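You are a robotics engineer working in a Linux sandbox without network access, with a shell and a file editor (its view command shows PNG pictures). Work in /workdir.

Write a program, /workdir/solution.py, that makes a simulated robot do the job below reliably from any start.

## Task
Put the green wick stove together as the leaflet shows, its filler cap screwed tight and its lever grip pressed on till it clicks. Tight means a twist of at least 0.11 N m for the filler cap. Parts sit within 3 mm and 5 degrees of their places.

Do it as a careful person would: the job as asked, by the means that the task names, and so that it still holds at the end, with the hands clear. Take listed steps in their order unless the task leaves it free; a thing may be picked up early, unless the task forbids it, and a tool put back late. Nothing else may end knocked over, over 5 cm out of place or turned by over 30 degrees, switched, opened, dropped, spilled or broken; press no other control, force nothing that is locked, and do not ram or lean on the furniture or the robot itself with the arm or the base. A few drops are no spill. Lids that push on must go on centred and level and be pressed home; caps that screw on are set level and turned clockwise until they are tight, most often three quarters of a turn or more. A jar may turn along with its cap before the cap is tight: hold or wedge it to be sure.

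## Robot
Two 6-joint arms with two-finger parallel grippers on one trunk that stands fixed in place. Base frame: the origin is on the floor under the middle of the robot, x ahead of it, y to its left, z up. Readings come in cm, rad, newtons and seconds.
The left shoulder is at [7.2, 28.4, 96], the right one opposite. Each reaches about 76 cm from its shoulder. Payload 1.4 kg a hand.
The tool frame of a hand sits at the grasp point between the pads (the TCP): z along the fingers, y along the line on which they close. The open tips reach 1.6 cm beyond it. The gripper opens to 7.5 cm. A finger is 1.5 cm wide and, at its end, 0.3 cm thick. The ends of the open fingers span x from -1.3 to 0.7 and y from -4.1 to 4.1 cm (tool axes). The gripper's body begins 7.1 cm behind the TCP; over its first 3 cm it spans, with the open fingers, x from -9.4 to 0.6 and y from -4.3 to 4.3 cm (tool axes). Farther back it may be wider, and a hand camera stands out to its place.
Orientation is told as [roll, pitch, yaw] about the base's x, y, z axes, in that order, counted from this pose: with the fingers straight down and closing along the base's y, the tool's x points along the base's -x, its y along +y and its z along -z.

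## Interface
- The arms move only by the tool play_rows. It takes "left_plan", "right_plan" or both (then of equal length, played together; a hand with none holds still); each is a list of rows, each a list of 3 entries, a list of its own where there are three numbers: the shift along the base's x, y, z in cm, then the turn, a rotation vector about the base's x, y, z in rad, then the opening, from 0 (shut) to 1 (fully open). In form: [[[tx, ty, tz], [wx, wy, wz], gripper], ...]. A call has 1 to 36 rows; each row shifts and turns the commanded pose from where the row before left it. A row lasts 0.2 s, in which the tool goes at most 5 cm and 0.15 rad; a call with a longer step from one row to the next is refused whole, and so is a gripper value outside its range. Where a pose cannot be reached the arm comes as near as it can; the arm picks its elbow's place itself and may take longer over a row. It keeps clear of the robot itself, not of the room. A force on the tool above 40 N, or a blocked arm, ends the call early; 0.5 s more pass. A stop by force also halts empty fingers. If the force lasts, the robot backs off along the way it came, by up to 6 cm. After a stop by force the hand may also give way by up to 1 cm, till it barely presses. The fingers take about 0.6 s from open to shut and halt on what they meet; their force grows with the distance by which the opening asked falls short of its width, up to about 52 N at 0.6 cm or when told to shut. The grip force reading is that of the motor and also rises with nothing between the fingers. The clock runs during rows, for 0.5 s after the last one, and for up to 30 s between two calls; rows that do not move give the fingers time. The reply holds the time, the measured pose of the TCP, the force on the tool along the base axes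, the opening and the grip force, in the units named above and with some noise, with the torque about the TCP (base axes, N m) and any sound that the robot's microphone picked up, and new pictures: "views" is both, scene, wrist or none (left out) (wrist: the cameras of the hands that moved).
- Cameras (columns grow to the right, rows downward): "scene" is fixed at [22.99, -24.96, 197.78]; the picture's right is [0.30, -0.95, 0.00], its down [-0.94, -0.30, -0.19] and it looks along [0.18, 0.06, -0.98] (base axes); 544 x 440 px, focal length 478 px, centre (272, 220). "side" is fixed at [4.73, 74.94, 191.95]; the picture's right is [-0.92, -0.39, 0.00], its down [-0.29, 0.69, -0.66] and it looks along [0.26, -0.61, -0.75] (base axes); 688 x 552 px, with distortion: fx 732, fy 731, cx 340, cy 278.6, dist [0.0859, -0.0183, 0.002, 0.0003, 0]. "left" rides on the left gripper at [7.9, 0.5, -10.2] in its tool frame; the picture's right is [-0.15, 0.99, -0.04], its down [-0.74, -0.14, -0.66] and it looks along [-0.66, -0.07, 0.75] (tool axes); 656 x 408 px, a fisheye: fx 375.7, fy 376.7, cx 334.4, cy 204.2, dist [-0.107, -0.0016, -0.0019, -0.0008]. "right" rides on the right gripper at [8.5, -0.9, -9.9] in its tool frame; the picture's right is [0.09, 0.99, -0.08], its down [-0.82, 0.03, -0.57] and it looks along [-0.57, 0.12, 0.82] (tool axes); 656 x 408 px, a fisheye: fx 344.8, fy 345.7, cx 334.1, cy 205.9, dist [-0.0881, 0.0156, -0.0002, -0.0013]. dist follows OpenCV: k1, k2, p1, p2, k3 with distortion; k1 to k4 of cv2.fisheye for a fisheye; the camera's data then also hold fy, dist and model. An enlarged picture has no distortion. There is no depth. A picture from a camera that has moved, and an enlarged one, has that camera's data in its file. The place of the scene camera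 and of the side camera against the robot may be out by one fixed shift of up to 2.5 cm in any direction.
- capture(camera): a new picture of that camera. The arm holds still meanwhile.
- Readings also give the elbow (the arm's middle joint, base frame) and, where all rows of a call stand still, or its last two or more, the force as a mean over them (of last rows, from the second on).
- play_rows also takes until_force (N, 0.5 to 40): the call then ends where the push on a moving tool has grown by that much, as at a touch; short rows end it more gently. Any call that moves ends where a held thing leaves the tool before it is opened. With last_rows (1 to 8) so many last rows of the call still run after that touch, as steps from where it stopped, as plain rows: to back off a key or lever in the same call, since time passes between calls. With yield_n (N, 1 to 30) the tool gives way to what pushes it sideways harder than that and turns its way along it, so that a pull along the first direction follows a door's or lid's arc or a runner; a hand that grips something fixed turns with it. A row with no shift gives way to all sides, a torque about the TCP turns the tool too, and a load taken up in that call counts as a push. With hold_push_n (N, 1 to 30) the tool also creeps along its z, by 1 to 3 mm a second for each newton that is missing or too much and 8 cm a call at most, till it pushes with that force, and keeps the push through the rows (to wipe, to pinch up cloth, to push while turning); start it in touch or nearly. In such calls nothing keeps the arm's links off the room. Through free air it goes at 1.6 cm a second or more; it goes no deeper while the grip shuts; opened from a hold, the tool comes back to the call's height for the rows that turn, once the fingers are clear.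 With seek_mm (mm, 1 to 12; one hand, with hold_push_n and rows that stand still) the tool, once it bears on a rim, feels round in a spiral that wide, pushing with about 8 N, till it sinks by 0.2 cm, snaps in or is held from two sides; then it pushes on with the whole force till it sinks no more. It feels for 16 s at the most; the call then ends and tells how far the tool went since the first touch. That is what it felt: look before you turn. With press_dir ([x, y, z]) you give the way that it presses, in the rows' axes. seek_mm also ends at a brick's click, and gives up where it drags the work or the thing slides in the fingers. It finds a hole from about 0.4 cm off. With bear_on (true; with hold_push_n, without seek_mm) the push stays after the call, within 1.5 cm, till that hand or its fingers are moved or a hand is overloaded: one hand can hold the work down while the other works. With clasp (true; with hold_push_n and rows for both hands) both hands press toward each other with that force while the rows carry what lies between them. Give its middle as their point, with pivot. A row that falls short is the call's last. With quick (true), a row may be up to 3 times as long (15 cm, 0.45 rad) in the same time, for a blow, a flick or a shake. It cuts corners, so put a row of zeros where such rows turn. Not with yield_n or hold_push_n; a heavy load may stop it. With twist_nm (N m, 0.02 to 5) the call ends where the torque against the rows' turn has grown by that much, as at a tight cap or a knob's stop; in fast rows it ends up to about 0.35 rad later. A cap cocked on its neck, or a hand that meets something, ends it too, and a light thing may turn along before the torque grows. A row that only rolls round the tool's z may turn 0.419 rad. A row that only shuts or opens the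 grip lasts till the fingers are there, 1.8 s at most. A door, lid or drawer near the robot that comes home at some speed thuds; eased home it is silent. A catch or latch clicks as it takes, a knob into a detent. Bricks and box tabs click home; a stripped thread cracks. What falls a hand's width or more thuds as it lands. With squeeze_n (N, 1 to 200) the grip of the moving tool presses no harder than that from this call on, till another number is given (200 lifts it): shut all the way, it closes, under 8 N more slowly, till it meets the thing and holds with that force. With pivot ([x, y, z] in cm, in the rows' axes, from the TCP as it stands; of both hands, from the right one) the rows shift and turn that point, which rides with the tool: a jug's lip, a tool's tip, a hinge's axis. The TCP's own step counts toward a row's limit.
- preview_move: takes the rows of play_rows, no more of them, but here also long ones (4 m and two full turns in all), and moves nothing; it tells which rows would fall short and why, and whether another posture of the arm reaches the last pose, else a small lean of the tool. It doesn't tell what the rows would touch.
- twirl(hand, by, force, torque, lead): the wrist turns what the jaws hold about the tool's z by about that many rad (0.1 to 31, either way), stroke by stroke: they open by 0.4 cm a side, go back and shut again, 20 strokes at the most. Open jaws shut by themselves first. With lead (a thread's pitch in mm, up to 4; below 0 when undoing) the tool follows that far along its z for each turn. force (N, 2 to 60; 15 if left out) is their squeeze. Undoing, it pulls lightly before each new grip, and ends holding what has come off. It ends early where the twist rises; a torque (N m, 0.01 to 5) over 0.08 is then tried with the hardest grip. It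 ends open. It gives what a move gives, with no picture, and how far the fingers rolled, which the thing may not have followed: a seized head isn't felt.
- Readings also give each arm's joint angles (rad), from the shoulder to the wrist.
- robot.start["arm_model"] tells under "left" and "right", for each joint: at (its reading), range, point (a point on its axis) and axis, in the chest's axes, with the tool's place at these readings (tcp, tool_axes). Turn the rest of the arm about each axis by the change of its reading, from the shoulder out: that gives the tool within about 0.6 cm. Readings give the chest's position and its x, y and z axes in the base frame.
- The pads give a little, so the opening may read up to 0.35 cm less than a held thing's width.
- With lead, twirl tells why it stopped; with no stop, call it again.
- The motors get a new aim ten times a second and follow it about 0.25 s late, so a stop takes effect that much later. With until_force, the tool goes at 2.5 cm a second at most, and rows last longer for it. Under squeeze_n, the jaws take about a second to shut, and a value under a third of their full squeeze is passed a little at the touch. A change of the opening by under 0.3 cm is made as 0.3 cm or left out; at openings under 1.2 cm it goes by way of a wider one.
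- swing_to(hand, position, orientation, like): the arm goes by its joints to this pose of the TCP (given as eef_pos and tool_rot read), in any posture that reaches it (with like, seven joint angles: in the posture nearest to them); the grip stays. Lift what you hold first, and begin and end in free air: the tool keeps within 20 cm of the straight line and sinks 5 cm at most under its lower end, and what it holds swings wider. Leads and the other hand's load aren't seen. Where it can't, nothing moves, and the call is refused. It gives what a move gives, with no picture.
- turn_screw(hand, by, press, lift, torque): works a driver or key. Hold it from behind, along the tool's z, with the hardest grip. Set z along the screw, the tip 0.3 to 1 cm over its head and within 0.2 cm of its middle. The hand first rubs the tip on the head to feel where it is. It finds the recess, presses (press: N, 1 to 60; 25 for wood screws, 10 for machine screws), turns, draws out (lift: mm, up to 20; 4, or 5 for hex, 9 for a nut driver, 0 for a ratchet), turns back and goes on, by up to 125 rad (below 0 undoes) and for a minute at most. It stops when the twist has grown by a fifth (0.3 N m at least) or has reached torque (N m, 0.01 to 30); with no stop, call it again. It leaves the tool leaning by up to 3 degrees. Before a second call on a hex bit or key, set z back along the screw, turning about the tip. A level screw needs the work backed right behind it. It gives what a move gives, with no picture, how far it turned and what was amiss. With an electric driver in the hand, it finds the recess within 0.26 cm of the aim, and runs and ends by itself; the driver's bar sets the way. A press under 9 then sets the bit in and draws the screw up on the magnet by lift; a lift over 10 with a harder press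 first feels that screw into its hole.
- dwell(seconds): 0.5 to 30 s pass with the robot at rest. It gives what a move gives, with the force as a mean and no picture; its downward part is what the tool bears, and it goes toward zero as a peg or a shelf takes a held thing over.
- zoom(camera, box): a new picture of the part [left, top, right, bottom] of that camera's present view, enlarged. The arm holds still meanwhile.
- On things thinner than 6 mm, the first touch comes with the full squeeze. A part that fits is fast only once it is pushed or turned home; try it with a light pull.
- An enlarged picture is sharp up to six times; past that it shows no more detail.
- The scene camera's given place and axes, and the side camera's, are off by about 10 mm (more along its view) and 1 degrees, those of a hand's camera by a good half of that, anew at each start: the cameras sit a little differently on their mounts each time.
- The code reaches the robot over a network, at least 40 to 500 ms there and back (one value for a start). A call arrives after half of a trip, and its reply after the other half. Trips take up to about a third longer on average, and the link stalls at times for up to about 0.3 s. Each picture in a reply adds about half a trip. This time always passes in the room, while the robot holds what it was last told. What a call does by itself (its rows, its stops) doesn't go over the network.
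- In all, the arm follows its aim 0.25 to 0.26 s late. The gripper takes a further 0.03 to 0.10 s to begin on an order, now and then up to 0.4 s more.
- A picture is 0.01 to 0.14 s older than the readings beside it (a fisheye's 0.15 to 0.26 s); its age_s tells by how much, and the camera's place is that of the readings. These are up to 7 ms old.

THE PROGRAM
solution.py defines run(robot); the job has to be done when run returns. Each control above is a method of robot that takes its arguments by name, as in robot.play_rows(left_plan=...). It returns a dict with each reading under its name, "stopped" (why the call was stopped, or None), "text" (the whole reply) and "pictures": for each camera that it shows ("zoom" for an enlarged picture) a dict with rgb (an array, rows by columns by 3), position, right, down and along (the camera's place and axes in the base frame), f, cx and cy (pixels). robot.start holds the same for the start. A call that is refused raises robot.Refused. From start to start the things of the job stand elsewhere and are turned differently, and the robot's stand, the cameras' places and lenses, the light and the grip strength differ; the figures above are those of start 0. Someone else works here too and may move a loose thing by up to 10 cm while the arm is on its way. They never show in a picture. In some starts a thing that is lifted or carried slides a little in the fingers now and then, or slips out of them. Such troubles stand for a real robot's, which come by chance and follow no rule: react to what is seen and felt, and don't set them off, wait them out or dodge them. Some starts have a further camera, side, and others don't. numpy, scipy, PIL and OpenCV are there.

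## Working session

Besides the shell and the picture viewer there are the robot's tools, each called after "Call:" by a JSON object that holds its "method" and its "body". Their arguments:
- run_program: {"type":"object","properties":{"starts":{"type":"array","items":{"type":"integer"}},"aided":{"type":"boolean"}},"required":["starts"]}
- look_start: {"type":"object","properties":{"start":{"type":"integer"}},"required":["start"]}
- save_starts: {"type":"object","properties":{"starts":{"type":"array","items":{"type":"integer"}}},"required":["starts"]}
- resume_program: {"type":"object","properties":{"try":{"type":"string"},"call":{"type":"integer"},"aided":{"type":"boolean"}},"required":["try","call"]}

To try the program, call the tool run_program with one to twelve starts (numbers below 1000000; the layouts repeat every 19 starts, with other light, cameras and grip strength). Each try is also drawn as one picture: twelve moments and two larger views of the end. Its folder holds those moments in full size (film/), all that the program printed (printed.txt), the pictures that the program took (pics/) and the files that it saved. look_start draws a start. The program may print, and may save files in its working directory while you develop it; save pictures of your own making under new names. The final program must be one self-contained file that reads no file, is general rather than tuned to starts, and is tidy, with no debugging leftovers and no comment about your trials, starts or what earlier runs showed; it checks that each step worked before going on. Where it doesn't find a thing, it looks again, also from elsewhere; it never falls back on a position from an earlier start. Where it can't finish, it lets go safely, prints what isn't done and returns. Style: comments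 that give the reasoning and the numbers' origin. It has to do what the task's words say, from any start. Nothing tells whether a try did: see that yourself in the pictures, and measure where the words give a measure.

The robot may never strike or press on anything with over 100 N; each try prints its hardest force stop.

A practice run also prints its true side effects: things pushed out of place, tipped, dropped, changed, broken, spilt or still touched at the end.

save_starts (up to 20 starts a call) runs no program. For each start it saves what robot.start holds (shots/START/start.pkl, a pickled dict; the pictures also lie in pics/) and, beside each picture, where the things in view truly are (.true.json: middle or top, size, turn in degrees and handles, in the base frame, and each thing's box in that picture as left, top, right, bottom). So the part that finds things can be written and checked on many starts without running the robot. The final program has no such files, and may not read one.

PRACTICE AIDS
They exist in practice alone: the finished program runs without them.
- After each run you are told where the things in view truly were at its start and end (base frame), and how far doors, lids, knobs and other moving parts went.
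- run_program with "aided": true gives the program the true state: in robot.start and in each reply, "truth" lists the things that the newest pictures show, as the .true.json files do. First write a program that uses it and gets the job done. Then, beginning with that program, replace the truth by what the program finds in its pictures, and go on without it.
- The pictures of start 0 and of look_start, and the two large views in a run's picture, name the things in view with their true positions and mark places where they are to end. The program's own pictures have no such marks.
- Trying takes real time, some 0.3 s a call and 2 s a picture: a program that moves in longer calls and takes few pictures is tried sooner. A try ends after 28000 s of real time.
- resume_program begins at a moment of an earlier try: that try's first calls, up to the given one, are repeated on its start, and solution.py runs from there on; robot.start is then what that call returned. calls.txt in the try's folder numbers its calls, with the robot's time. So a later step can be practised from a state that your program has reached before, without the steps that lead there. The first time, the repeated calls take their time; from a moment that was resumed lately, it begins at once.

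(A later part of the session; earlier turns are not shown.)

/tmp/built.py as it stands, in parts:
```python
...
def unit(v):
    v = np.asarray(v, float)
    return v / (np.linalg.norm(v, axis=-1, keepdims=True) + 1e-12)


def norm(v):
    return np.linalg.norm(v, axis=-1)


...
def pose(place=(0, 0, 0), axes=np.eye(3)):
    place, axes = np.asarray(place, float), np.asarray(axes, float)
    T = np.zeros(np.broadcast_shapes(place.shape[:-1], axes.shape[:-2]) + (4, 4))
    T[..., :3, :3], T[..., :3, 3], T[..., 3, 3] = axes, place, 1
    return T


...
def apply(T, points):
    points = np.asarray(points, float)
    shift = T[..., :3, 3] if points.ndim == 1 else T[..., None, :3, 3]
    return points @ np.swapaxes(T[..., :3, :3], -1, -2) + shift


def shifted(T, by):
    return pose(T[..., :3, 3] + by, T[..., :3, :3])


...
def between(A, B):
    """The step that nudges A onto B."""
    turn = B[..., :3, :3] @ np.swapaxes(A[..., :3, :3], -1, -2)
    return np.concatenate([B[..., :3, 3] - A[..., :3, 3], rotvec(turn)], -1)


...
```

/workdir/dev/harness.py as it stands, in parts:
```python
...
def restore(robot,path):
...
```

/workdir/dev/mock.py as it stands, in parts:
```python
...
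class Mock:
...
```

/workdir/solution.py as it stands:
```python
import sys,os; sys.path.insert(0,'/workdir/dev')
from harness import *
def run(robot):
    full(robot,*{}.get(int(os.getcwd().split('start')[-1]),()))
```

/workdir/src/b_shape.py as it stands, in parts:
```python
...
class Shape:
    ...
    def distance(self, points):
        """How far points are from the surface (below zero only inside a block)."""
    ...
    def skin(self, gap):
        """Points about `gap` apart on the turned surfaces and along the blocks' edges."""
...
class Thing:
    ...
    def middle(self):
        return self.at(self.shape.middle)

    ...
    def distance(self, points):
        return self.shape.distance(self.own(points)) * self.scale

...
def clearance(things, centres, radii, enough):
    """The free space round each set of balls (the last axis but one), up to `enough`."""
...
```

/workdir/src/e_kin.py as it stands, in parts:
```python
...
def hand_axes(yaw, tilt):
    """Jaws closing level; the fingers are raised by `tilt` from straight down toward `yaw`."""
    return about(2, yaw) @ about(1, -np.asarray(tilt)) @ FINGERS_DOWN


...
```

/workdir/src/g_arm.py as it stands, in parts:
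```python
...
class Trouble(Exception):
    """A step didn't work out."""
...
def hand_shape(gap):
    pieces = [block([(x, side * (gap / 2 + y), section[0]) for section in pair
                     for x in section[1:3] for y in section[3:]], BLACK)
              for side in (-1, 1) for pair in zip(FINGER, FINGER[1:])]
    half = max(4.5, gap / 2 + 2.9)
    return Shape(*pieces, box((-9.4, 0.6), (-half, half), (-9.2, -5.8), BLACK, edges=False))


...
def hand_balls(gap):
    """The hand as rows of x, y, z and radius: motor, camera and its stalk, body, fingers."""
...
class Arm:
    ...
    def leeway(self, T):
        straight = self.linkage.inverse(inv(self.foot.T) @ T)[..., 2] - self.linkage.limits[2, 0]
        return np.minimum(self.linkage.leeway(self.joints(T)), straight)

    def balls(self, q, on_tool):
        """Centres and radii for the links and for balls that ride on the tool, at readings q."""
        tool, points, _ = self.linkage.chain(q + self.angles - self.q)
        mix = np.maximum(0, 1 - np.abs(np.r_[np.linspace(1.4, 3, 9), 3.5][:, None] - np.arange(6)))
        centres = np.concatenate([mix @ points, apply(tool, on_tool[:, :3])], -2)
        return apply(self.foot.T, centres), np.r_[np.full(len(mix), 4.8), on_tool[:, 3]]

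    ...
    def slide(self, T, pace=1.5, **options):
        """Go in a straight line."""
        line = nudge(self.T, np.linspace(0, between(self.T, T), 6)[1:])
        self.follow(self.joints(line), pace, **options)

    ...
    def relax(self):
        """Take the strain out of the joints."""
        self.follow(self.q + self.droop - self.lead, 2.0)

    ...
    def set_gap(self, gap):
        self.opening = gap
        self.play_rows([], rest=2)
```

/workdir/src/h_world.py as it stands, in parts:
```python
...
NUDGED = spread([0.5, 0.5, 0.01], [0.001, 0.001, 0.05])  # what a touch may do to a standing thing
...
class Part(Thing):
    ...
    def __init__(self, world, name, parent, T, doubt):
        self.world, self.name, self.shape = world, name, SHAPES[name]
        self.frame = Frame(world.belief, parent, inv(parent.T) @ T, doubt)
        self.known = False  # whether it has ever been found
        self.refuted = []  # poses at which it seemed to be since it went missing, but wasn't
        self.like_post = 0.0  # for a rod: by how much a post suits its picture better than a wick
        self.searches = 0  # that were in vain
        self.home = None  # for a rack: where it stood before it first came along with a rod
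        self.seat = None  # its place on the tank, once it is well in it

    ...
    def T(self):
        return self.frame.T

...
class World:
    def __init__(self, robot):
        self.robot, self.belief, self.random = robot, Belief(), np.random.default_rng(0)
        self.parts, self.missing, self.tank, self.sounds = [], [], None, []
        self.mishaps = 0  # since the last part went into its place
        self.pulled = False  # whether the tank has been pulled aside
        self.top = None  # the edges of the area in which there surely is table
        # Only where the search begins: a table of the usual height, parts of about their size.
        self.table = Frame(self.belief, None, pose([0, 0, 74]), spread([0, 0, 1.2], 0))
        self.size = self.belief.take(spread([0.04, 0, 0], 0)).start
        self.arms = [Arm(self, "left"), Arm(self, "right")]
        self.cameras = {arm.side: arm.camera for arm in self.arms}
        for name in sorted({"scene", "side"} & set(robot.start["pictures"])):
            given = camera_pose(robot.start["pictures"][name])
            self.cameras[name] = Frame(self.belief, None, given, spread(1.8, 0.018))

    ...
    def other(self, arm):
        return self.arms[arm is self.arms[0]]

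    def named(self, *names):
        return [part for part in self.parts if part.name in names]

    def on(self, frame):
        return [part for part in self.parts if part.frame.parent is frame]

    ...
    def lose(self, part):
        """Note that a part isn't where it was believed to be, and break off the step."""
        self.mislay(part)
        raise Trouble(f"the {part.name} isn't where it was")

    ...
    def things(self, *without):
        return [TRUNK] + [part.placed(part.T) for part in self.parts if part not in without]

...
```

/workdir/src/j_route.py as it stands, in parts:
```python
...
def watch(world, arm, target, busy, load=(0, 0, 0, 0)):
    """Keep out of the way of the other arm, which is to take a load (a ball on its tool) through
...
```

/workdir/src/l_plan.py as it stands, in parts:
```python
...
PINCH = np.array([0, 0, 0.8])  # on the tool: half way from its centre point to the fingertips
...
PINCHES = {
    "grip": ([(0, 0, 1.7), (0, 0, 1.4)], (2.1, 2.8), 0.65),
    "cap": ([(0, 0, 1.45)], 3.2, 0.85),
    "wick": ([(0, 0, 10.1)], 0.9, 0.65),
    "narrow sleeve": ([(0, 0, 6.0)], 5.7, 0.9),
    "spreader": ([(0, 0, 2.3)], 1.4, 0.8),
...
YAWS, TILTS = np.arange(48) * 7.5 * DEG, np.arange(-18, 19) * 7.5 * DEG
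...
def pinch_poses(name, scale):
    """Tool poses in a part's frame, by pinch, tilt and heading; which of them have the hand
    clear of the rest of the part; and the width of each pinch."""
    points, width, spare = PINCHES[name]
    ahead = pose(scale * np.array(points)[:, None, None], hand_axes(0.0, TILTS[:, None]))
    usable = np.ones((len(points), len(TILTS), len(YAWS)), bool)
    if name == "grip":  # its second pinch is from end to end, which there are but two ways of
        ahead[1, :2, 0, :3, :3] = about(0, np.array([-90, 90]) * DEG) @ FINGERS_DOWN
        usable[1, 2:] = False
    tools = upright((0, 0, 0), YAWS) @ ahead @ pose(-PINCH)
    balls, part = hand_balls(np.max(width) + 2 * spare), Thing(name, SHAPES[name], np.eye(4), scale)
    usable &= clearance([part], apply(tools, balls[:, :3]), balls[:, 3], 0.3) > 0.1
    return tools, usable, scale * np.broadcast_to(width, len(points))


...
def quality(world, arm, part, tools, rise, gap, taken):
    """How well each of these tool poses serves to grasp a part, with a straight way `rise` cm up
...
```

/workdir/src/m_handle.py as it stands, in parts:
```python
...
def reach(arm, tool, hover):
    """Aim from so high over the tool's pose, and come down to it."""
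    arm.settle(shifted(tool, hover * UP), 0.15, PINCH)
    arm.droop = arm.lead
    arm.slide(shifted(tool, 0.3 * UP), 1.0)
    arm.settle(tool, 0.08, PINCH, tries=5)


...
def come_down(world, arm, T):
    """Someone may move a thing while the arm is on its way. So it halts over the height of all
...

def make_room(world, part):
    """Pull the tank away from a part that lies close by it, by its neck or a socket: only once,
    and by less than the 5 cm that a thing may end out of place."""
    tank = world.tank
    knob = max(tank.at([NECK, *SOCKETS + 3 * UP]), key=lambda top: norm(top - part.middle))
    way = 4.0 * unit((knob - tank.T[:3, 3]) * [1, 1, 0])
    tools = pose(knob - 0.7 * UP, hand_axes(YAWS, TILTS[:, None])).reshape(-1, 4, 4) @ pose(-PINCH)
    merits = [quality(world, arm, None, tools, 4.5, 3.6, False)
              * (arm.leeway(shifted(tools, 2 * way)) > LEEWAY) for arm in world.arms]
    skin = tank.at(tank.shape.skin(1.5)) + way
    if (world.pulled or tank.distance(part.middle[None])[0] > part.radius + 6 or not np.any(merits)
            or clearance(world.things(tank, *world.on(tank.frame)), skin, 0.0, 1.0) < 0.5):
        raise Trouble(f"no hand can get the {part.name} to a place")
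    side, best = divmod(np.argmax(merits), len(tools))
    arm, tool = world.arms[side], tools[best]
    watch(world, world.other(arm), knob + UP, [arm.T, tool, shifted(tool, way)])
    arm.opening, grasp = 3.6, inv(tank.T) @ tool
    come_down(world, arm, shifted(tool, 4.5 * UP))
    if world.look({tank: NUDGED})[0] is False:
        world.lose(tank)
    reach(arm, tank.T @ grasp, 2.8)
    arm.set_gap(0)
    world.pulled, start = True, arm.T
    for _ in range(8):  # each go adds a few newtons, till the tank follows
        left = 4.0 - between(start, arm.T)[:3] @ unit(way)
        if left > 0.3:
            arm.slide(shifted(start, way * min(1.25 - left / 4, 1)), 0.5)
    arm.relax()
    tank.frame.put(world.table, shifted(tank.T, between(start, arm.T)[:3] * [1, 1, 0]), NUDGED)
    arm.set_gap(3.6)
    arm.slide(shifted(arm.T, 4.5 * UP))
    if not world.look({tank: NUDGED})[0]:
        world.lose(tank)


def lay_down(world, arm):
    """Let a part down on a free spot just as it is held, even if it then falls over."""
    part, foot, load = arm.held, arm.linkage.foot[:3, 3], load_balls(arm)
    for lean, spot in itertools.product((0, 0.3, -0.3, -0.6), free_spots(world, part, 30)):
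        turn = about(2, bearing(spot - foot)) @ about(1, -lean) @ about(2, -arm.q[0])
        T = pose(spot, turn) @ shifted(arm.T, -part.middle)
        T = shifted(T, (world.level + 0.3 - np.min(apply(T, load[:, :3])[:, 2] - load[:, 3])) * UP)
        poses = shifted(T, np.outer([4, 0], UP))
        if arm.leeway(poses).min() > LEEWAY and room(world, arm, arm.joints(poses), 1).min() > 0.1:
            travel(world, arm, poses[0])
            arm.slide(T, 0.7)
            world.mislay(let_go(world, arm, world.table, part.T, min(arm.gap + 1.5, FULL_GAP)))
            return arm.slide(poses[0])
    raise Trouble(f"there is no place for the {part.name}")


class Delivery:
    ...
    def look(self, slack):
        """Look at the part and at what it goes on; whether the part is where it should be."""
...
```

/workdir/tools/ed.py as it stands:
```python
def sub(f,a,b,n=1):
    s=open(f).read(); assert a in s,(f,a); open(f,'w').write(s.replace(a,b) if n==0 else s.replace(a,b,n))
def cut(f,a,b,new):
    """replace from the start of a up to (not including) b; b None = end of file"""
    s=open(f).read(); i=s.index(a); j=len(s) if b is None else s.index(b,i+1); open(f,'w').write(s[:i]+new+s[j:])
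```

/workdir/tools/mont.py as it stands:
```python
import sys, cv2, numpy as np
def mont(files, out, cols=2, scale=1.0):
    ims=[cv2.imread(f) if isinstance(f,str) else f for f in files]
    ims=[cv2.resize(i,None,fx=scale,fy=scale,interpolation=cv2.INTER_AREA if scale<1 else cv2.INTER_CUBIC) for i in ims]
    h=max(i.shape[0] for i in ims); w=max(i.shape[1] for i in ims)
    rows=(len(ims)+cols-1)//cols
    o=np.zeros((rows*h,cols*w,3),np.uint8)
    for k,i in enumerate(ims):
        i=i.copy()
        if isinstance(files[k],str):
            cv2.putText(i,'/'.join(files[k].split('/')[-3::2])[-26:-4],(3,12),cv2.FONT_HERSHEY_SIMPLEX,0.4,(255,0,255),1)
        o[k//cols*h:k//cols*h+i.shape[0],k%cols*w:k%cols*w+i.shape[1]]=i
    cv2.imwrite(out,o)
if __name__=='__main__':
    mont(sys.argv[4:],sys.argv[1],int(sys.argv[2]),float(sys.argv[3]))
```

View /workdir/runs/034_start85/film.png

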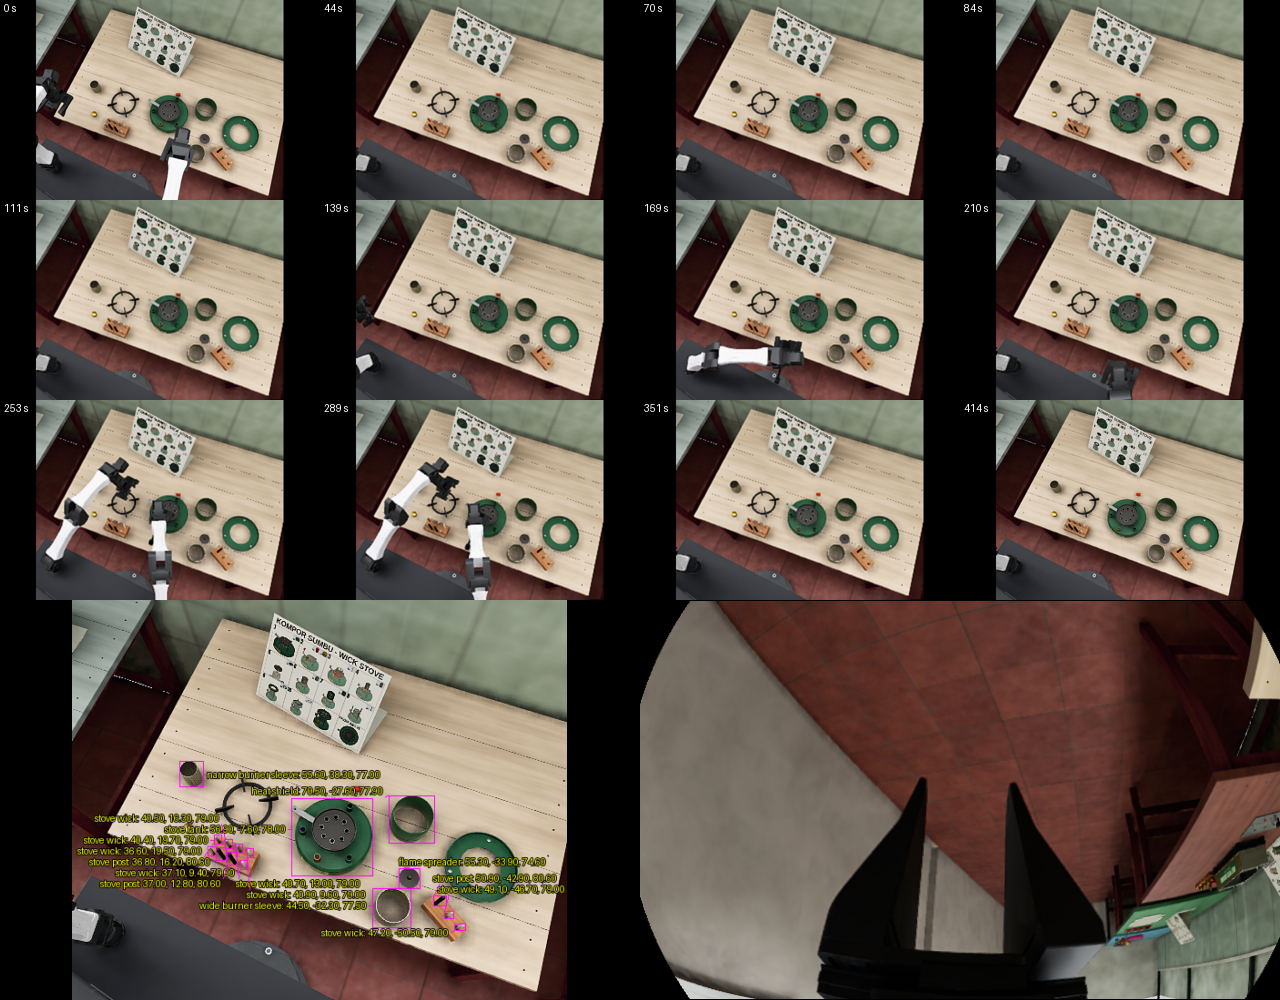

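```bash
cd /workdir; awk '$1>=1468 && $1<=1530' runs/034_start78/log.txt | grep -v " see" | cut -c1-200 | head -30; awk '$1>=1625 && $1<=1690' runs/034_start93/log.txt | grep -v " see" | cut -c1-200 | head -24; for d in runs/034_*; do echo $d $(awk '/===== stand/{f=1} f' $d/log.txt | grep -E "=====|settle|hold" | head -4 | sed 's/  */ /g; s/cpu.*//' | cut -d' ' -f2- | tr '\n' '|'); done
```

```text
1470 RESULT ring 0.19 [ 0.05 -0.03  0.03] [-0.01 -0.01  0.15]
1470 CHECKPOINT 1470 sim 1527.6 real 2833
1471 ===== stand right q 0.59 pinch 0 tilt -7 [ 41.79 -60.03  74.59] [ 45.47 -18.31  94.83] SEAT cpu 315
1482  settle right 0.120 calls 1 F [0.6 0.1 0.8] strain [ 0.02 -0.11  0.1 ]
1488  settle right 0.165 calls 5 F [-1.   2.  11.2] strain [-0.03  0.01 -1.95]
1489 TEXT play_rows stopped in row 1 (right hand): the force on the tool passed its limit at 40 N (the readings are from after the stop); the commanded pose is now the measured one stopped in row 1 (r
1489 TROUBLE stopped in row 1 (right hand): the force on the tool passed its limit at 40 N (the readings are from after the stop); the commanded pose is now the measured one @ carry2:77 carry:24 pick:
1489 CHECKPOINT t1489 sim 1549.0 real 2857
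1496 CHECKPOINT 1496 sim 1564.0 real 2870
1497 ===== stand right q 0.55 pinch 0 tilt 7 [ 41.77 -60.04  74.59] [ 45.46 -18.31  94.83] SEAT cpu 316
1506   VOTE stand True [ 0.09  0.34 -0.  ] [0.03 0.03 3.1 ] [0.96, 0.6, 0.97, 0.97]
1512  settle right 0.042 calls 1 F [ 3.5 -3.5  0.1] strain [-0.04 -0.01 -0.  ]
1517  settle right 0.098 calls 4 F [ 2.3 -1.   1.8] strain [-0.22 -0.21  0.37]
1518   hold stand 0.86
1525   check 0.26 h 3.56 gap 0.86
1526  settle right 0.128 calls 1 F [ 0.9  0.2 -2. ] strain [-0.04  0.06 -0.  ]
1530   check 0.01 h 1.85 gap 0.86
1625   check 0.02 h 0.17 gap 4.25
1631 RESULT ring 0.12 [-0.02  0.01  0.04] [ 0.    0.1  -0.61]
1631 CHECKPOINT 1631 sim 4041.9 real 5448
1632 ===== stand right q 0.32 pinch 0 tilt 38 [ 68.69 -46.87  73.92] [ 59.   -42.    73.92] stop cpu 414
1645  settle right 0.211 calls 3 F [-1.   0.3  0.9] strain [0.09 0.28 0.49]
1648 TROUBLE something is in the right hand's way @ carry2:77 carry:24 pick:144 reach:35 settle2:49 settle:182 gaps [6.04, 2.39]
1648 CHECKPOINT t1648 sim 4071.0 real 5477
1655 CHECKPOINT 1655 sim 4092.3 real 5492
1656 ===== stand right q 0.32 pinch 1 tilt 38 [ 68.71 -46.89  73.91] [ 36.5  -30.    73.91] stop cpu 417
1665   VOTE stand True [ 0.56 -0.23 -0.  ] [-0.02  0.02  2.19] [0.95, 0.6, 0.94, 0.96]
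1673  settle right 0.143 calls 3 F [ 5.9 -1.6 -1.8] strain [-0.05 -0.63  0.33]
1677  settle right 0.112 calls 3 F [ 1.3 -1.   1.7] strain [-0.01  0.35 -0.24]
1678   hold stand 0.78
1685   check 0.26 h 3.58 gap 0.78
1686  settle right 0.098 calls 1 F [-0.9 -0.1 -1.5] strain [-0.    0.04  0.15]
1690   check 0.01 h 1.07 gap 0.78
runs/034_start75 ===== stand right q 0.44 pinch 0 tilt 45 [ 54.23 -64.93 74.77] [ 45.96 -26.43 94.58] SEAT |settle right 0.143 calls 1 F [0.5 0.3 0.3] strain [ 0.11 -0.08 0.1 ]|settle right 0.073 calls 1 F [-0.1 1.2 0.9] strain [0.04 0.06 0.03]|hold stand 0.84|
runs/034_start76 ===== stand right q 0.49 pinch 0 tilt 0 [46.82 12.37 74.71] [ 50.12 -12.25 93.81] SEAT |settle right 0.128 calls 2 F [-3.5 -3.1 0.1] strain [-0.1 -0.16 -0.57]|settle right 0.091 calls 2 F [2. 0.9 1.6] strain [-0.29 -0.1 -0.26]|hold stand 0.88|
runs/034_start77 ===== stand right q 0.52 pinch 0 tilt 7 [ 51.46 -57.21 73.42] [ 41.22 -12.29 93.11] SEAT |settle right 0.145 calls 2 F [-1.5 1.4 0.4] strain [ 0.19 -0.03 0.26]|settle right 0.075 calls 1 F [ 0.4 -0.2 0.4] strain [-0.04 0.18 -0.23]|hold stand 0.99|
runs/034_start78 ===== stand right q 0.59 pinch 0 tilt -7 [ 41.79 -60.03 74.59] [ 45.47 -18.31 94.83] SEAT |settle right 0.120 calls 1 F [0.6 0.1 0.8] strain [ 0.02 -0.11 0.1 ]|settle right 0.165 calls 5 F [-1. 2. 11.2] strain [-0.03 0.01 -1.95]|TROUBLE stopped in row 1 (right hand): the force on the tool passed its limit at 40 N (the readings are from after the stop); the commanded pose is now the measured one @ carry2:77 carry:24 pick:145 hold2:93 take_hold:41 set_gap:187 play_rows:137 gaps [3.04, 1.4]|
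runs/034_start81 ===== stand left q 0.45 pinch 0 tilt 45 [56.85 38.92 73.42] [53.43 10.81 93.47] SEAT |settle left 0.041 calls 4 F [0.2 1.7 0. ] strain [ 0.23 -0.02 0.49]|settle left 0.097 calls 3 F [-0.2 1.3 3.8] strain [-0.54 -0.1 -0.58]|hold stand 0.99|
runs/034_start82 ===== stand right q 0.43 pinch 0 tilt 45 [ 59.97 -57.08 73.2 ] [60.04 -9.77 93.17] SEAT |settle right 0.115 calls 1 F [-2. 1.2 0.3] strain [ 0.05 -0.09 0.07]|settle right 0.097 calls 4 F [-1.6 -0.1 0.4] strain [-0.34 0.48 -0.73]|hold stand 0.86|
runs/034_start84 ===== stand right q 0.34 pinch 1 tilt 45 [ 56.43 -68.35 74.17] [ 44.64 -27.04 93.04] SEAT |settle right 0.147 calls 1 F [-3.9 2.8 1.5] strain [0.05 0.1 0.16]|settle right 0.074 calls 1 F [-4.8 2.5 2.6] strain [ 0.12 0.03 -0.18]|hold stand 0.78|
runs/034_start85
runs/034_start86 ===== stand right q 0.62 pinch 1 tilt 0 [42.99 14.86 74.06] [ 40.81 -12.74 94.04] SEAT |settle right 0.084 calls 2 F [ 0.8 1. -1. ] strain [0.2 0.27 0.73]|settle right 0.043 calls 1 F [ 3.4 4.7 -0.1] strain [-0.28 -0.19 -0.77]|hold stand 1.02|
runs/034_start87 ===== stand right q 0.34 pinch 0 tilt 45 [ 56.71 -62.17 73.63] [ 52.58 -11.94 92.64] SEAT |settle right 0.037 calls 1 F [ 0.4 -0.1 0. ] strain [-0.04 0.01 -0.03]|settle right 0.048 calls 2 F [-2.2 0.3 0.6] strain [ 0.19 -0.01 -0.22]|hold stand 0.79|
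runs/034_start88 ===== stand right q 0.42 pinch 0 tilt 7 [41.36 13.49 74.46] [ 46.66 -15.95 93.21] SEAT |settle right 0.115 calls 3 F [-2.6 -2.8 0. ] strain [0.29 0.01 0.57]|settle right 0.113 calls 4 F [1.1 1.4 0.4] strain [-0.37 0.03 -0.01]|hold stand 0.94|
runs/034_start93 ===== stand right q 0.32 pinch 0 tilt 38 [ 68.69 -46.87 73.92] [ 59. -42. 73.92] stop |settle right 0.211 calls 3 F [-1. 0.3 0.9] strain [0.09 0.28 0.49]|TROUBLE something is in the right hand's way @ carry2:77 carry:24 pick:144 reach:35 settle2:49 settle:182 gaps [6.04, 2.39]|===== stand right q 0.32 pinch 1 tilt 38 [ 68.71 -46.89 73.91] [ 36.5 -30. 73.91] stop |
```

```bash
cd /workdir/dev; cat > x5.py <<'E'
from mock import *
for p in ('../runs/034_start93/ck_t1648.pkl','../runs/034_start78/ck_t1489.pkl'):
    r=Mock(); w=restore(r,p); a=w.arms[1]; s=w.named('stand')[0]
    tips=hand_balls(2.4); P=apply(a.T,tips[:,:3]); k=np.argsort(P[:,2]-tips[:,3])[:6]
    print('lowest',(P[k,2]-tips[k,3]-w.level),'radial',norm(s.own(P[k])[:,:2]),'pinch own',s.own(apply(a.T,PINCH)),'scale',w.scale,'level sd',np.sqrt(w.belief.P[2,2]))
E
python x5.py; awk '$1>=1632 && $1<=1648' ../runs/034_start93/log.txt | cut -c1-160
```

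```text
lowest [1.79 1.84 2.07 2.12 2.18 2.23] radial [8.56 5.65 8.61 5.73 8.59 5.56] pinch own [-5.68 -4.26  2.91] scale 0.9293844215479106 level sd 0.4538700075785548
lowest [0.53 0.54 0.59 0.6  0.65 0.66] radial [8.85 6.12 8.84 6.11 8.85 6.13] pinch own [-1.88  7.24  1.37] scale 0.9993779427366359 level sd 0.45408629097242764
1632 ===== stand right q 0.32 pinch 0 tilt 38 [ 68.69 -46.87  73.92] [ 59.   -42.    73.92] stop cpu 414
1642  see#2308 right stand True sup 0.90 n439 sh0.61 step [ 0.11 -0.03  0.01] [-0.05 -0.05  0.02] sw -0.010 
1642  see#2309 left stand True sup 0.89 n469 sh0.53 step [ 0.05 -0.01  0.16] [-0.12 -0.1  -0.03] sw -0.021 
1642  see#2310 side stand True sup 0.90 n343 sh0.42 step [ 0.01  0.01 -0.  ] [-0.    0.    0.01] sw -0.011 
1642  see#2311 scene stand True sup 0.94 n298 sh0.38 step [-0.01 -0.01 -0.  ] [-0.    0.01 -0.01] sw -0.016 
1645  settle right 0.211 calls 3 F [-1.   0.3  0.9] strain [0.09 0.28 0.49]
1648 TROUBLE something is in the right hand's way @ carry2:77 carry:24 pick:144 reach:35 settle2:49 settle:182 gaps [6.04, 2.39]
1648 CHECKPOINT t1648 sim 4071.0 real 5477
```

```bash
cd /workdir/dev; cat > x5.py <<'E'
from mock import *
for p in ('../runs/034_start93/ck_t1648.pkl','../runs/034_start78/ck_t1489.pkl'):
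    r=Mock(); w=restore(r,p); a=w.arms[1]; s=w.named('stand')[0]
    b=hand_balls(2.4); P=apply(a.T,b[:,:3]); d=s.distance(P)-b[:,3]; k=np.argsort(d)[:4]
    print('near',d[k],b[k],s.own(P[k]))
    sk=hand_shape(2.4).skin(.2); d=s.distance(apply(a.T,sk)); k=np.argsort(d)[:3]; print('skin',d[k],sk[k],s.own(apply(a.T,sk[k])))
    for t in w.things(s): 
        d=t.distance(apply(a.T,sk)).min()
        if d<3: print(t.name,d)
E
python x5.py; sed -n 1,104p ../src/f_parts.py
```

```text
near [-0.26 -0.16  0.01  0.06] [[-0.04  1.36  1.42  0.16]
 [-0.48  1.36  1.42  0.16]
 [-0.18  1.42  0.9   0.2 ]
 [ 0.39  1.36  1.42  0.16]] [[-4.17 -3.93  2.45]
 [-4.   -4.24  2.75]
 [-4.25 -3.69  2.98]
 [-4.34 -3.62  2.15]]
skin [-0.25 -0.19 -0.19] [[-0.2   1.2   1.55]
 [-0.01  1.5   1.55]
 [-0.2   1.5   1.55]] [[-4.22 -4.2   2.45]
 [-4.01 -3.91  2.33]
 [-3.94 -4.04  2.46]]
near [0.59 0.59 0.6  0.62] [[-2.21  1.84 -2.    0.51]
 [-0.48 -1.36  1.42  0.16]
 [-0.04 -1.36  1.42  0.16]
 [ 0.39 -1.36  1.42  0.16]] [[-3.92  4.81  3.84]
 [-2.6   8.46  0.69]
 [-2.19  8.57  0.75]
 [-1.77  8.68  0.81]]
skin [0.45 0.54 0.58] [[-2.07  2.05 -1.3 ]
 [-2.2   2.11 -1.44]
 [-0.2  -1.2   1.55]] [[-3.63  4.66  3.17]
 [-3.76  4.57  3.29]
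 [-2.27  8.37  0.6 ]]
long rack 0.5809789862600618
from e_kin import *

# ---------------------------------------------------------------------------
# The stove's parts and what else stands about. The sizes were measured in close-up pictures and
# hold for a tank 24 cm across; one common scale for them all is found at each start. Every
# origin is the middle of the underside, and the tank's x points along its lever.
# ---------------------------------------------------------------------------

TUBES = circle(3.8, 8, 1.2, 22.5 * DEG)  # where the wicks' feet end up
SOCKETS = circle(9.5, 3, 5.5, 30 * DEG)  # and the posts'
NECK, PIN = np.array([0, 9.6, 8.8]), np.array([14.2, 0, 8.2])  # their tops
PLATE = 9.42  # the floor of the burner plate
HOLE_DEPTH = 3.9
RACK_HOLES = {
    "long rack": [(x, y, 0.6) for x in (-5.4, -1.8, 1.8, 5.4) for y in (-2.0, 2.0)],
    "short rack": [(x, 0, 0.6) for x in (-4.5, 0, 4.5)],
}


def rod(radius, length, colour):
    return Shape(lathe([(0, 0), (radius - 0.16, 0), (radius, 0.3), (radius, length - 0.3),
                        (radius - 0.16, length), (0, length)], colour))


def sleeve(inner, outer, height, colour, rim):
    return Shape(lathe([(inner, 0), (outer, 0), (outer, height), (inner, height), (inner, 0)],
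                       colour, colours={2: rim}, blind=(0, 4)))


def fin(angle):
    side = [(7.0, 0), (10.4, 0), (10.4, 2.75), (4.0, 2.75), (4.0, 2.0)]
    return block([about(2, angle) @ [r, y, z] for r, z in side for y in (-0.28, 0.28)], BLACK)


def leaflet():
    """A card that leans back by 30 degrees, with the three darkest of its pictures."""
    lean = about(1, 30 * DEG)
    pictures = [circle(size, 12)[:, ::-1] * [1, 1, squat] + [0, y, z] for y, z, size, squat in
                ((14.8, 21.3, 3.9, 0.74), (-5.0, 4.2, 2.9, 1.15), (-15.2, 4.4, 3.4, 1.0))]
    card = np.array(list(itertools.product([0], (-20.8, 20.8), (0, 29.4))))
    return Shape(block(np.r_[card, card + [0.1, 0, 0]] @ lean.T, PAPER),
                 *[block(np.r_[p, p - [0.02, 0, 0]] @ lean.T, GREEN) for p in pictures])


SHAPES = {
    "tank": Shape(
        lathe([(11.935, 0), (11.935, 4.72), (11.29, 5.49), (0, 5.49)], GREEN, blind=(0,)),
        lathe([(0, 9.0), (6.69, 9.0), (6.69, 10.2), (6.43, 10.2), (6.43, PLATE), (0, PLATE)],
              IRON, colours={1: BLACK, 3: BLACK}),
        lathe([(0.955, 5.49), (0.955, 8.8), (0.79, 8.8), (0, 8.8)], BRASS, NECK, {2: IRON}),
        lathe([(0.35, 6.8), (0.35, 8.0), (0.25, 8.2), (0, 8.2)], STEEL, PIN, blind=(1,)),
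        box((3, 15.2), (-0.85, 0.85), (6.5, 6.8), STEEL),
        *[lathe([(0.75, PLATE), (0.75, 10.2), (0.6, 10.2), (0.6, 9.43), (0, 9.43)], IRON, at,
                {1: STEEL, 3: BLACK}, blind=(3,)) for at in TUBES],
        *[lathe([(0.75, 5.49), (0.75, 9.0)], IRON, at, blind=(0, 1)) for at in TUBES],
        *[lathe([(1.04, 5.49), (1.04, 8.5), (0.78, 8.5), (0.78, 5.5), (0, 5.5)], GREEN, at,
                {1: PALE_GREEN, 3: BLACK}, blind=(3,)) for at in SOCKETS]),
    "grip": Shape(lathe([(0, 0.01), (0.49, 0.01), (0.79, 0), (1.09, 2.4), (0.79, 2.8), (0, 2.8)],
                        RED, colours={0: BLACK})),
    "cap": Shape(lathe([(0, 0), (1.61, 0), (1.61, 1.97), (0, 1.97)], BRASS)),
    "wick": rod(0.45, 11.0, COTTON),
    "narrow sleeve": sleeve(2.7, 2.84, 8.0, TIN, COTTON),
    "spreader": Shape(lathe([(0, 0.8), (3.1, 0.8), (3.1, 1.04), (0.7, 1.24), (0.7, 2.64),
                             (0.5, 2.87), (0, 2.87)], IRON, colours={3: BLACK}),
                      lathe([(0, 0), (2.4, 0), (2.4, 0.8)], IRON, blind=(2,))),
    "wide sleeve": sleeve(4.78, 4.93, 9.0, TIN, COTTON),
    "shield": sleeve(5.95, 6.1, 10.0, GREEN, PALE_GREEN),
    "post": rod(0.59, 14.5, BLACK),
    "ring": Shape(lathe([(6.38, 1.55), (11.02, 1.55), (11.02, 2.9), (10.76, 2.9), (10.76, 1.8),
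                         (6.38, 1.8), (6.38, 1.55)], GREEN, colours={2: PALE_GREEN}, blind=(6,)),
                  *[lathe([(0.59, 1.8), (0, 1.9)], STEEL, at) for at in SOCKETS],
                  *[lathe([(0, 0), (1.0, 0), (1.0, 1.55)], STEEL, at, blind=(2,))
                    for at in SOCKETS]),
    "stand": Shape(lathe([(7.0, 0), (8.1, 0), (8.1, 0.6), (7.0, 0.6), (7.0, 0)], BLACK,
                         blind=(4,)), *[fin((45 + 90 * k) * DEG) for k in range(4)]),
    "long rack": Shape(box((-7.25, 7.25), (-3.75, 3.75), (0, 4.5), OAK)),
    "short rack": Shape(box((-6.75, 6.75), (-3.0, 3.0), (0, 4.5), OAK)),
    "leaflet": leaflet(),
}
# How often a shape repeats in a full turn about its z; the others are round.
SYMMETRY = {"tank": 1, "leaflet": 1, "long rack": 2, "short rack": 2, "ring": 3, "stand": 4}
RODS, FASTENED = ("wick", "post"), ("grip", "cap")
SLEEVES = ("narrow sleeve", "wide sleeve", "shield")
ROLLERS = RODS + FASTENED + SLEEVES  # these can lie on their side
# How far a part rises from its seat till it is free of it.
SEAT_DEPTH = {"grip": 1.3, "cap": 1.03, "wick": 9.0, "narrow sleeve": 2.8, "spreader": 0.8,
              "wide sleeve": 10.1, "shield": 10.1, "post": 3.0, "ring": 1.55, "stand": 1.1}


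def seats(name, scale):
    """Where parts of that name belong, in the tank's frame."""
    ring = SOCKETS[0, 2] + 14.5 - SEAT_DEPTH["ring"]
    heights = {"spreader": PLATE + 8.0 - SEAT_DEPTH["spreader"], "ring": ring, "stand": ring + 1.8}
    places = {"grip": [PIN - SEAT_DEPTH["grip"] * UP], "cap": [NECK - SEAT_DEPTH["cap"] * UP],
              "wick": TUBES, "post": SOCKETS}
    return pose(np.array(places.get(name, [heights.get(name, PLATE) * UP])) * scale)


def respun(name, T, like):
    """The pose T of a part, turned within its symmetry so as to be nearest to another pose."""
    spin = yaw_of(inv(T) @ like)
    if name in SYMMETRY:
        spin -= wrap(spin, 2 * np.pi / SYMMETRY[name])
    return T @ upright((0, 0, 0), spin)
```

```bash
cd /workdir; python tools/mont.py tmp/m.png 2 1 runs/034_start93/s2308.jpg runs/034_start93/s2309.jpg runs/034_start93/s2310.jpg runs/034_start93/s2311.jpg
```

```text
(no output)
```

View /workdir/tmp/m.png

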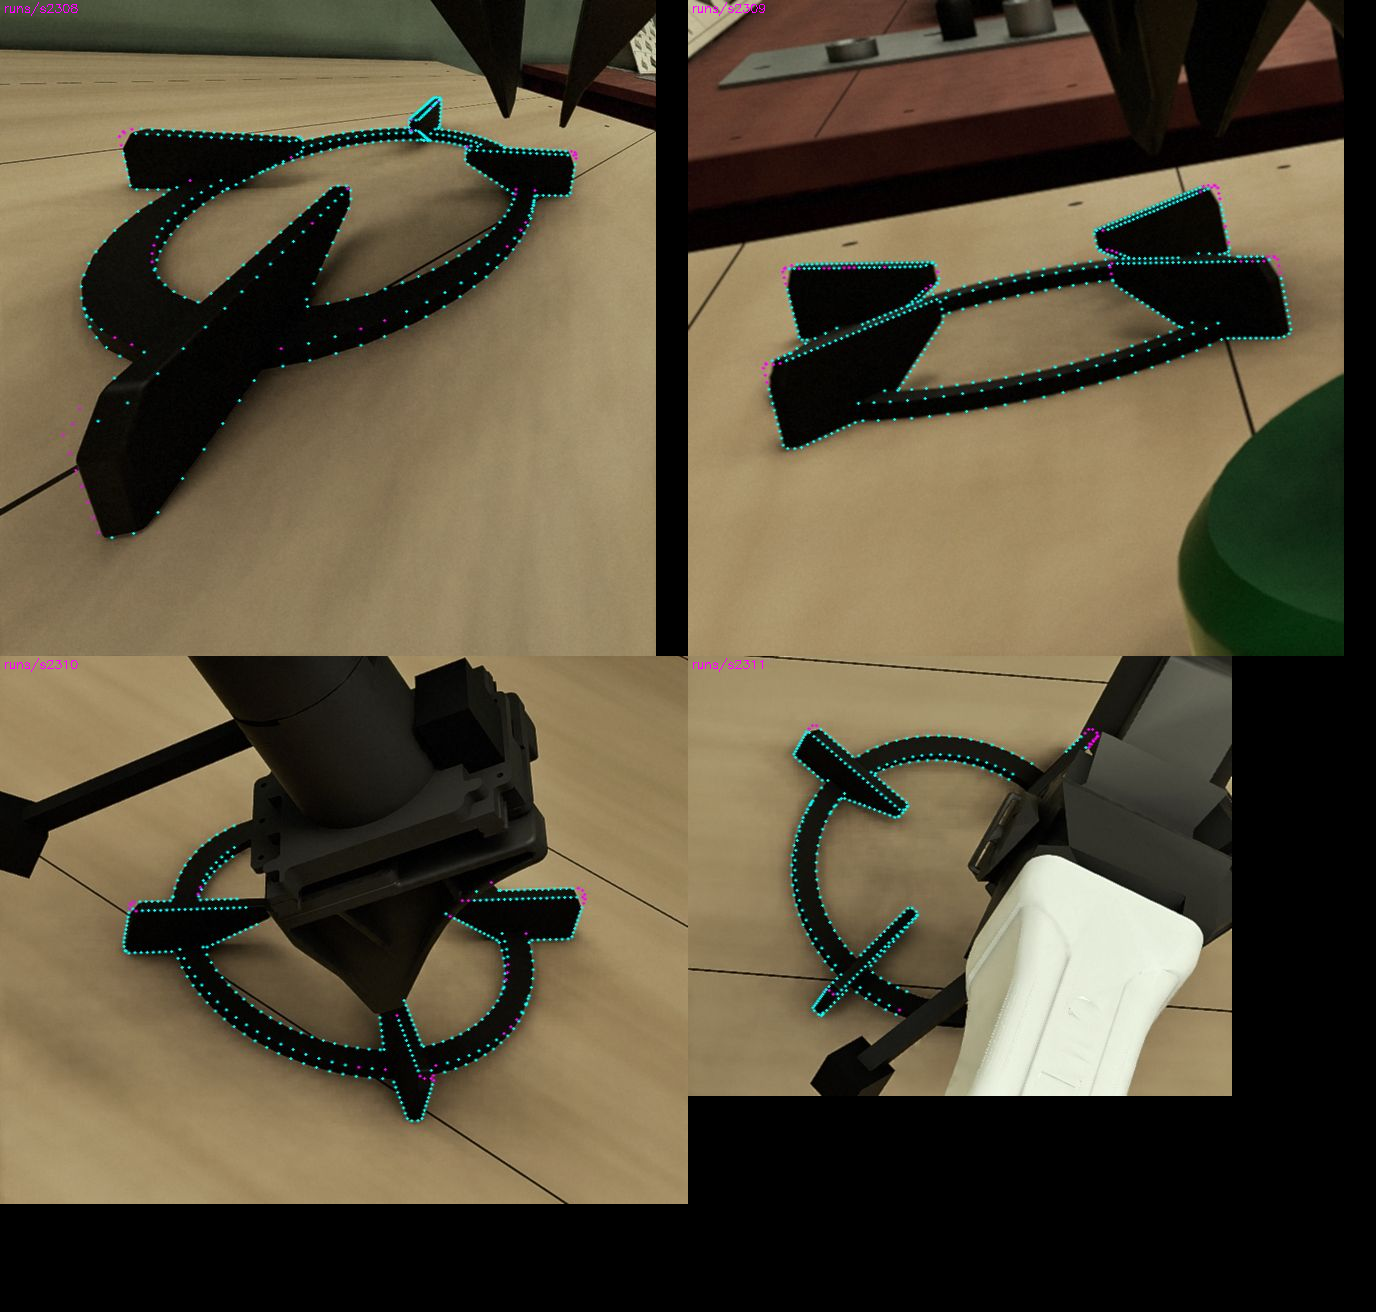

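```bash
cd /workdir; cp -r src old/src_ctx7; cat tools/ed.py; python - <<'E'
import sys; sys.path.insert(0,'tools')
from ed import *
sub('src/l_plan.py','''    usable &= clearance([part], apply(tools, balls[:, :3]), balls[:, 3], 0.3) > 0.1
    return''','''    for rise in (0, 0.7, 1.4, 2.1):
        clear = clearance([part], apply(tools, balls[:, :3]) + rise * UP, balls[:, 3], 0.3) > 0.1
        usable &= clear & np.roll(clear, 1, -1) & np.roll(clear, -1, -1)
    return''')
sub('src/l_plan.py','''    """Tool poses in a part's frame, by pinch, tilt and heading; which of them have the hand
    clear of the rest of the part; and the width of each pinch."""''','''    """Tool poses in a part's frame, by pinch, tilt and heading; at which of them the hand comes
    down clear of the rest of the part, even if a heading off; and the width of each pinch."""''')
E
cd dev; cat > x6.py <<'E'
from mock import *
for n in PINCHES:
    t0=time.time(); t,u,w=pinch_poses(n,.96); print(n,u.sum(),u.size,round(time.time()-t0,1))
for i in range(10,28): print(round(TILTS[i]/DEG),''.join('#' if x else '.' for x in u[0,i,:24]))
E
python x6.py
```

```text
def sub(f,a,b,n=1):
    s=open(f).read(); assert a in s,(f,a); open(f,'w').write(s.replace(a,b) if n==0 else s.replace(a,b,n))
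def cut(f,a,b,new):
    """replace from the start of a up to (not including) b; b None = end of file"""
    s=open(f).read(); i=s.index(a); j=len(s) if b is None else s.index(b,i+1); open(f,'w').write(s[:i]+new+s[j:])
grip 1776 3552 0.1
cap 1776 1776 0.0
wick 1728 1776 0.0
narrow sleeve 1728 1776 0.0
spreader 1152 1776 0.1
wide sleeve 1056 3552 0.1
shield 1344 3552 0.1
post 3264 3552 0.1
ring 1536 3552 0.3
stand 504 3552 0.3
-60 ........................
-52 ........................
-45 ........................
-38 ........................
-30 ........................
-22 .........###.........###
-15 #........####........###
-7 ##.......#####.......###
0 ##.......#####.......###
7 ###......######......###
15 ###......######......###
22 ####......######......##
30 ####......######......##
38 ####......######......##
45 ####.......#####.......#
52 ####........####........
60 .###.........###........
68 ...#...........#........
```

```bash
cd /workdir; python - <<'E'
import sys; sys.path.insert(0,'tools')
from ed import *
sub('src/l_plan.py','''    for rise in (0, 0.7, 1.4, 2.1):''','''    for rise in (0,) if name in ROLLERS else (0, 0.7, 1.4, 2.1):''')
sub('src/h_world.py','''        self.home = None  # for a rack: where it stood before it first came along with a rod
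''','''        self.home = None  # for a rack or the tank: where it stood before a hand first moved it
''')
sub('src/h_world.py','''        self.pulled = False  # whether the tank has been pulled aside
''','')
cut('src/m_handle.py','def make_room','def lay_down','''def make_room(world, part):
    """Pull the tank away from a part that lies close by it, by its neck or a socket: in all by
    less than the 5 cm that a thing may end out of place."""
    tank = world.tank
    tank.home = tank.T if tank.home is None else tank.home
    knob = max(tank.at([NECK, *SOCKETS + 3 * UP]), key=lambda top: norm(top - part.middle))
    length = 4.2 - norm(between(tank.home, tank.T)[:3])
    way = length * unit((knob - tank.T[:3, 3]) * [1, 1, 0])
    tools = pose(knob - 0.7 * UP, hand_axes(YAWS, TILTS[:, None])).reshape(-1, 4, 4) @ pose(-PINCH)
    merits = [quality(world, arm, None, tools, 4.5, 3.6, False)
              * (arm.leeway(shifted(tools, 2 * way)) > LEEWAY) for arm in world.arms]
    skin = tank.at(tank.shape.skin(1.5)) + way
    if (length < 0.5 or tank.distance(part.middle[None])[0] > part.radius + 6 or not np.any(merits)
            or clearance(world.things(tank, *world.on(tank.frame)), skin, 0.0, 1.0) < 0.5):
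        raise Trouble(f"no hand can get the {part.name} to a place")
    side, best = divmod(np.argmax(merits), len(tools))
    arm, tool = world.arms[side], tools[best]
    watch(world, world.other(arm), knob + UP, [arm.T, tool, shifted(tool, way)])
    arm.opening, grasp = 3.6, inv(tank.T) @ tool
    come_down(world, arm, shifted(tool, 4.5 * UP))
    if world.look({tank: NUDGED})[0] is False:
        world.lose(tank)
    reach(arm, tank.T @ grasp, 2.8)
    arm.set_gap(0)
    start = arm.T
    for _ in range(14):  # each cm of lead adds a few newtons, till the tank follows
        gone = between(start, arm.T)[:3] @ unit(way)
        if gone < length - 0.3:
            arm.slide(shifted(start, min(gone + 1, length) * unit(way)), 0.5)
    arm.relax()
    tank.frame.put(world.table, shifted(tank.T, between(start, arm.T)[:3] * [1, 1, 0]), NUDGED)
    arm.set_gap(3.6)
    arm.slide(shifted(arm.T, 4.5 * UP))
    if not world.look({tank: NUDGED})[0]:
        world.lose(tank)


''')
E
cd dev; python x6.py | head -10; ls -d ../runs/03[34]_* | wc -l; time python mock.py ../runs/034_start85 ../runs/033_start66 ../runs/029_start47 ../runs/034_start93 ../runs/034_start78
```

```text
grip 1872 3552 0.0
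cap 1776 1776 0.0
wick 1776 1776 0.0
narrow sleeve 1776 1776 0.0
spreader 1152 1776 0.1
wide sleeve 1056 3552 0.0
shield 1344 3552 0.1
post 3360 3552 0.0
ring 1536 3552 0.3
stand 504 3552 0.3
24
85 38s 2472rows shi:r>/0.07 shi:r>/0.87 gri:r>/0.29 shi:r/0.49 sta:l/0.38
66 40s 2499rows shi:r>/0.09 shi:r>/0.88 gri:r>/0.30 wic:l/0.59 shi:r/0.43 sta:l/0.38
93 26s 2302rows cap:l>/0.66 shi:r/0.59 sta:r/0.39
78 31s 2360rows gri:r>/0.32 spr:l>/0.70
real	2m17.349s
user	2m45.960s
sys	0m3.194s
```

```bash
cd /workdir; cat tools/dev.py; python tools/dev.py '{85:("034_start85/ck_80.pkl",("grip",))}'; cat solution.py
```

```text
import sys
open('/workdir/solution.py','w').write('''import sys,os; sys.path.insert(0,'/workdir/dev')
from harness import *
def run(robot):
    full(robot,*%s.get(int(os.getcwd().split('start')[-1]),()))
'''%(sys.argv[1] if len(sys.argv)>1 else '{}'))
import sys,os; sys.path.insert(0,'/workdir/dev')
from harness import *
def run(robot):
    full(robot,*{85:("034_start85/ck_80.pkl",("grip",))}.get(int(os.getcwd().split('start')[-1]),()))
```

Call:
{"method": "resume_program", "body": {"try": "034_start85", "call": 80}}

```text
start 85: the program ran to its end; ended at 848 s after 394 calls; force stops 0; side effects: none; picture: runs/035_start85/film.png
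truly, at the start (base frame, cm): stove tank middle [59.7, -7.6, 78.0], turned -97.0 degrees; stove wick middle [47.2, -50.5, 79.0], turned -51.0 degrees; stove wick middle [49.1, -46.7, 79.0], turned -79.0 degrees; stove wick middle [36.6, 19.5, 79.0], turned 43.0 degrees; stove wick middle [37.1, 9.4, 79.0], turned 26.0 degrees; stove wick middle [40.4, 19.7, 79.0], turned -15.0 degrees; stove wick middle [40.5, 16.3, 79.0], turned -139.0 degrees; stove wick middle [40.7, 13.0, 79.0], turned -166.0 degrees; stove wick middle [40.9, 9.6, 79.0], turned -7.0 degrees; narrow burner sleeve middle [55.6, 38.3, 77.0], turned -146.0 degrees; wide burner sleeve middle [44.5, -32.3, 77.5], turned 159.0 degrees; heat shield middle [70.5, -27.6, 77.9], turned -2.0 degrees; flame spreader middle [55.3, -33.9, 74.6], turned -85.0 degrees; stove post middle [50.9, -42.9, 80.6], turned 97.0 degrees; stove post middle [37.0, 12.8, 80.6], turned 128.0 degrees; stove post middle [36.8, 16.2, 80.6], turned 173.0 degrees
truly, at the end (base frame, cm): stove tank middle [55.8, -7.3, 78.0], turned -97.0 degrees; stove wick middle [47.2, -50.5, 79.0], turned -51.0 degrees; stove wick middle [49.1, -46.7, 79.0], turned -79.0 degrees; stove wick middle [36.6, 19.5, 79.0], turned 43.0 degrees; stove wick middle [37.1, 9.4, 79.0], turned 26.0 degrees; stove wick middle [40.4, 19.7, 79.0], turned -15.0 degrees; stove wick middle [40.5, 16.3, 79.0], turned -139.0 degrees; stove wick middle [40.7, 13.0, 79.0], turned -166.0 degrees; stove wick middle [40.9, 9.6, 79.0], turned -7.0 degrees; narrow burner sleeve middle [55.6, 38.3, 77.0], turned -146.0 degrees; wide burner sleeve middle [43.5, -32.7, 77.5], turned 166.0 degrees; heat shield middle [77.9, -33.0, 77.9], turned -35.0 degrees; flame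 spreader middle [55.3, -33.9, 74.6], turned -85.0 degrees; stove post middle [50.9, -42.9, 80.6], turned 97.0 degrees; stove post middle [37.0, 12.8, 80.6], turned 128.0 degrees; stove post middle [36.8, 16.2, 80.6], turned 173.0 degrees
grip: something is in the right hand's way
grip: the wide sleeve has moved
The stove is put together.
```

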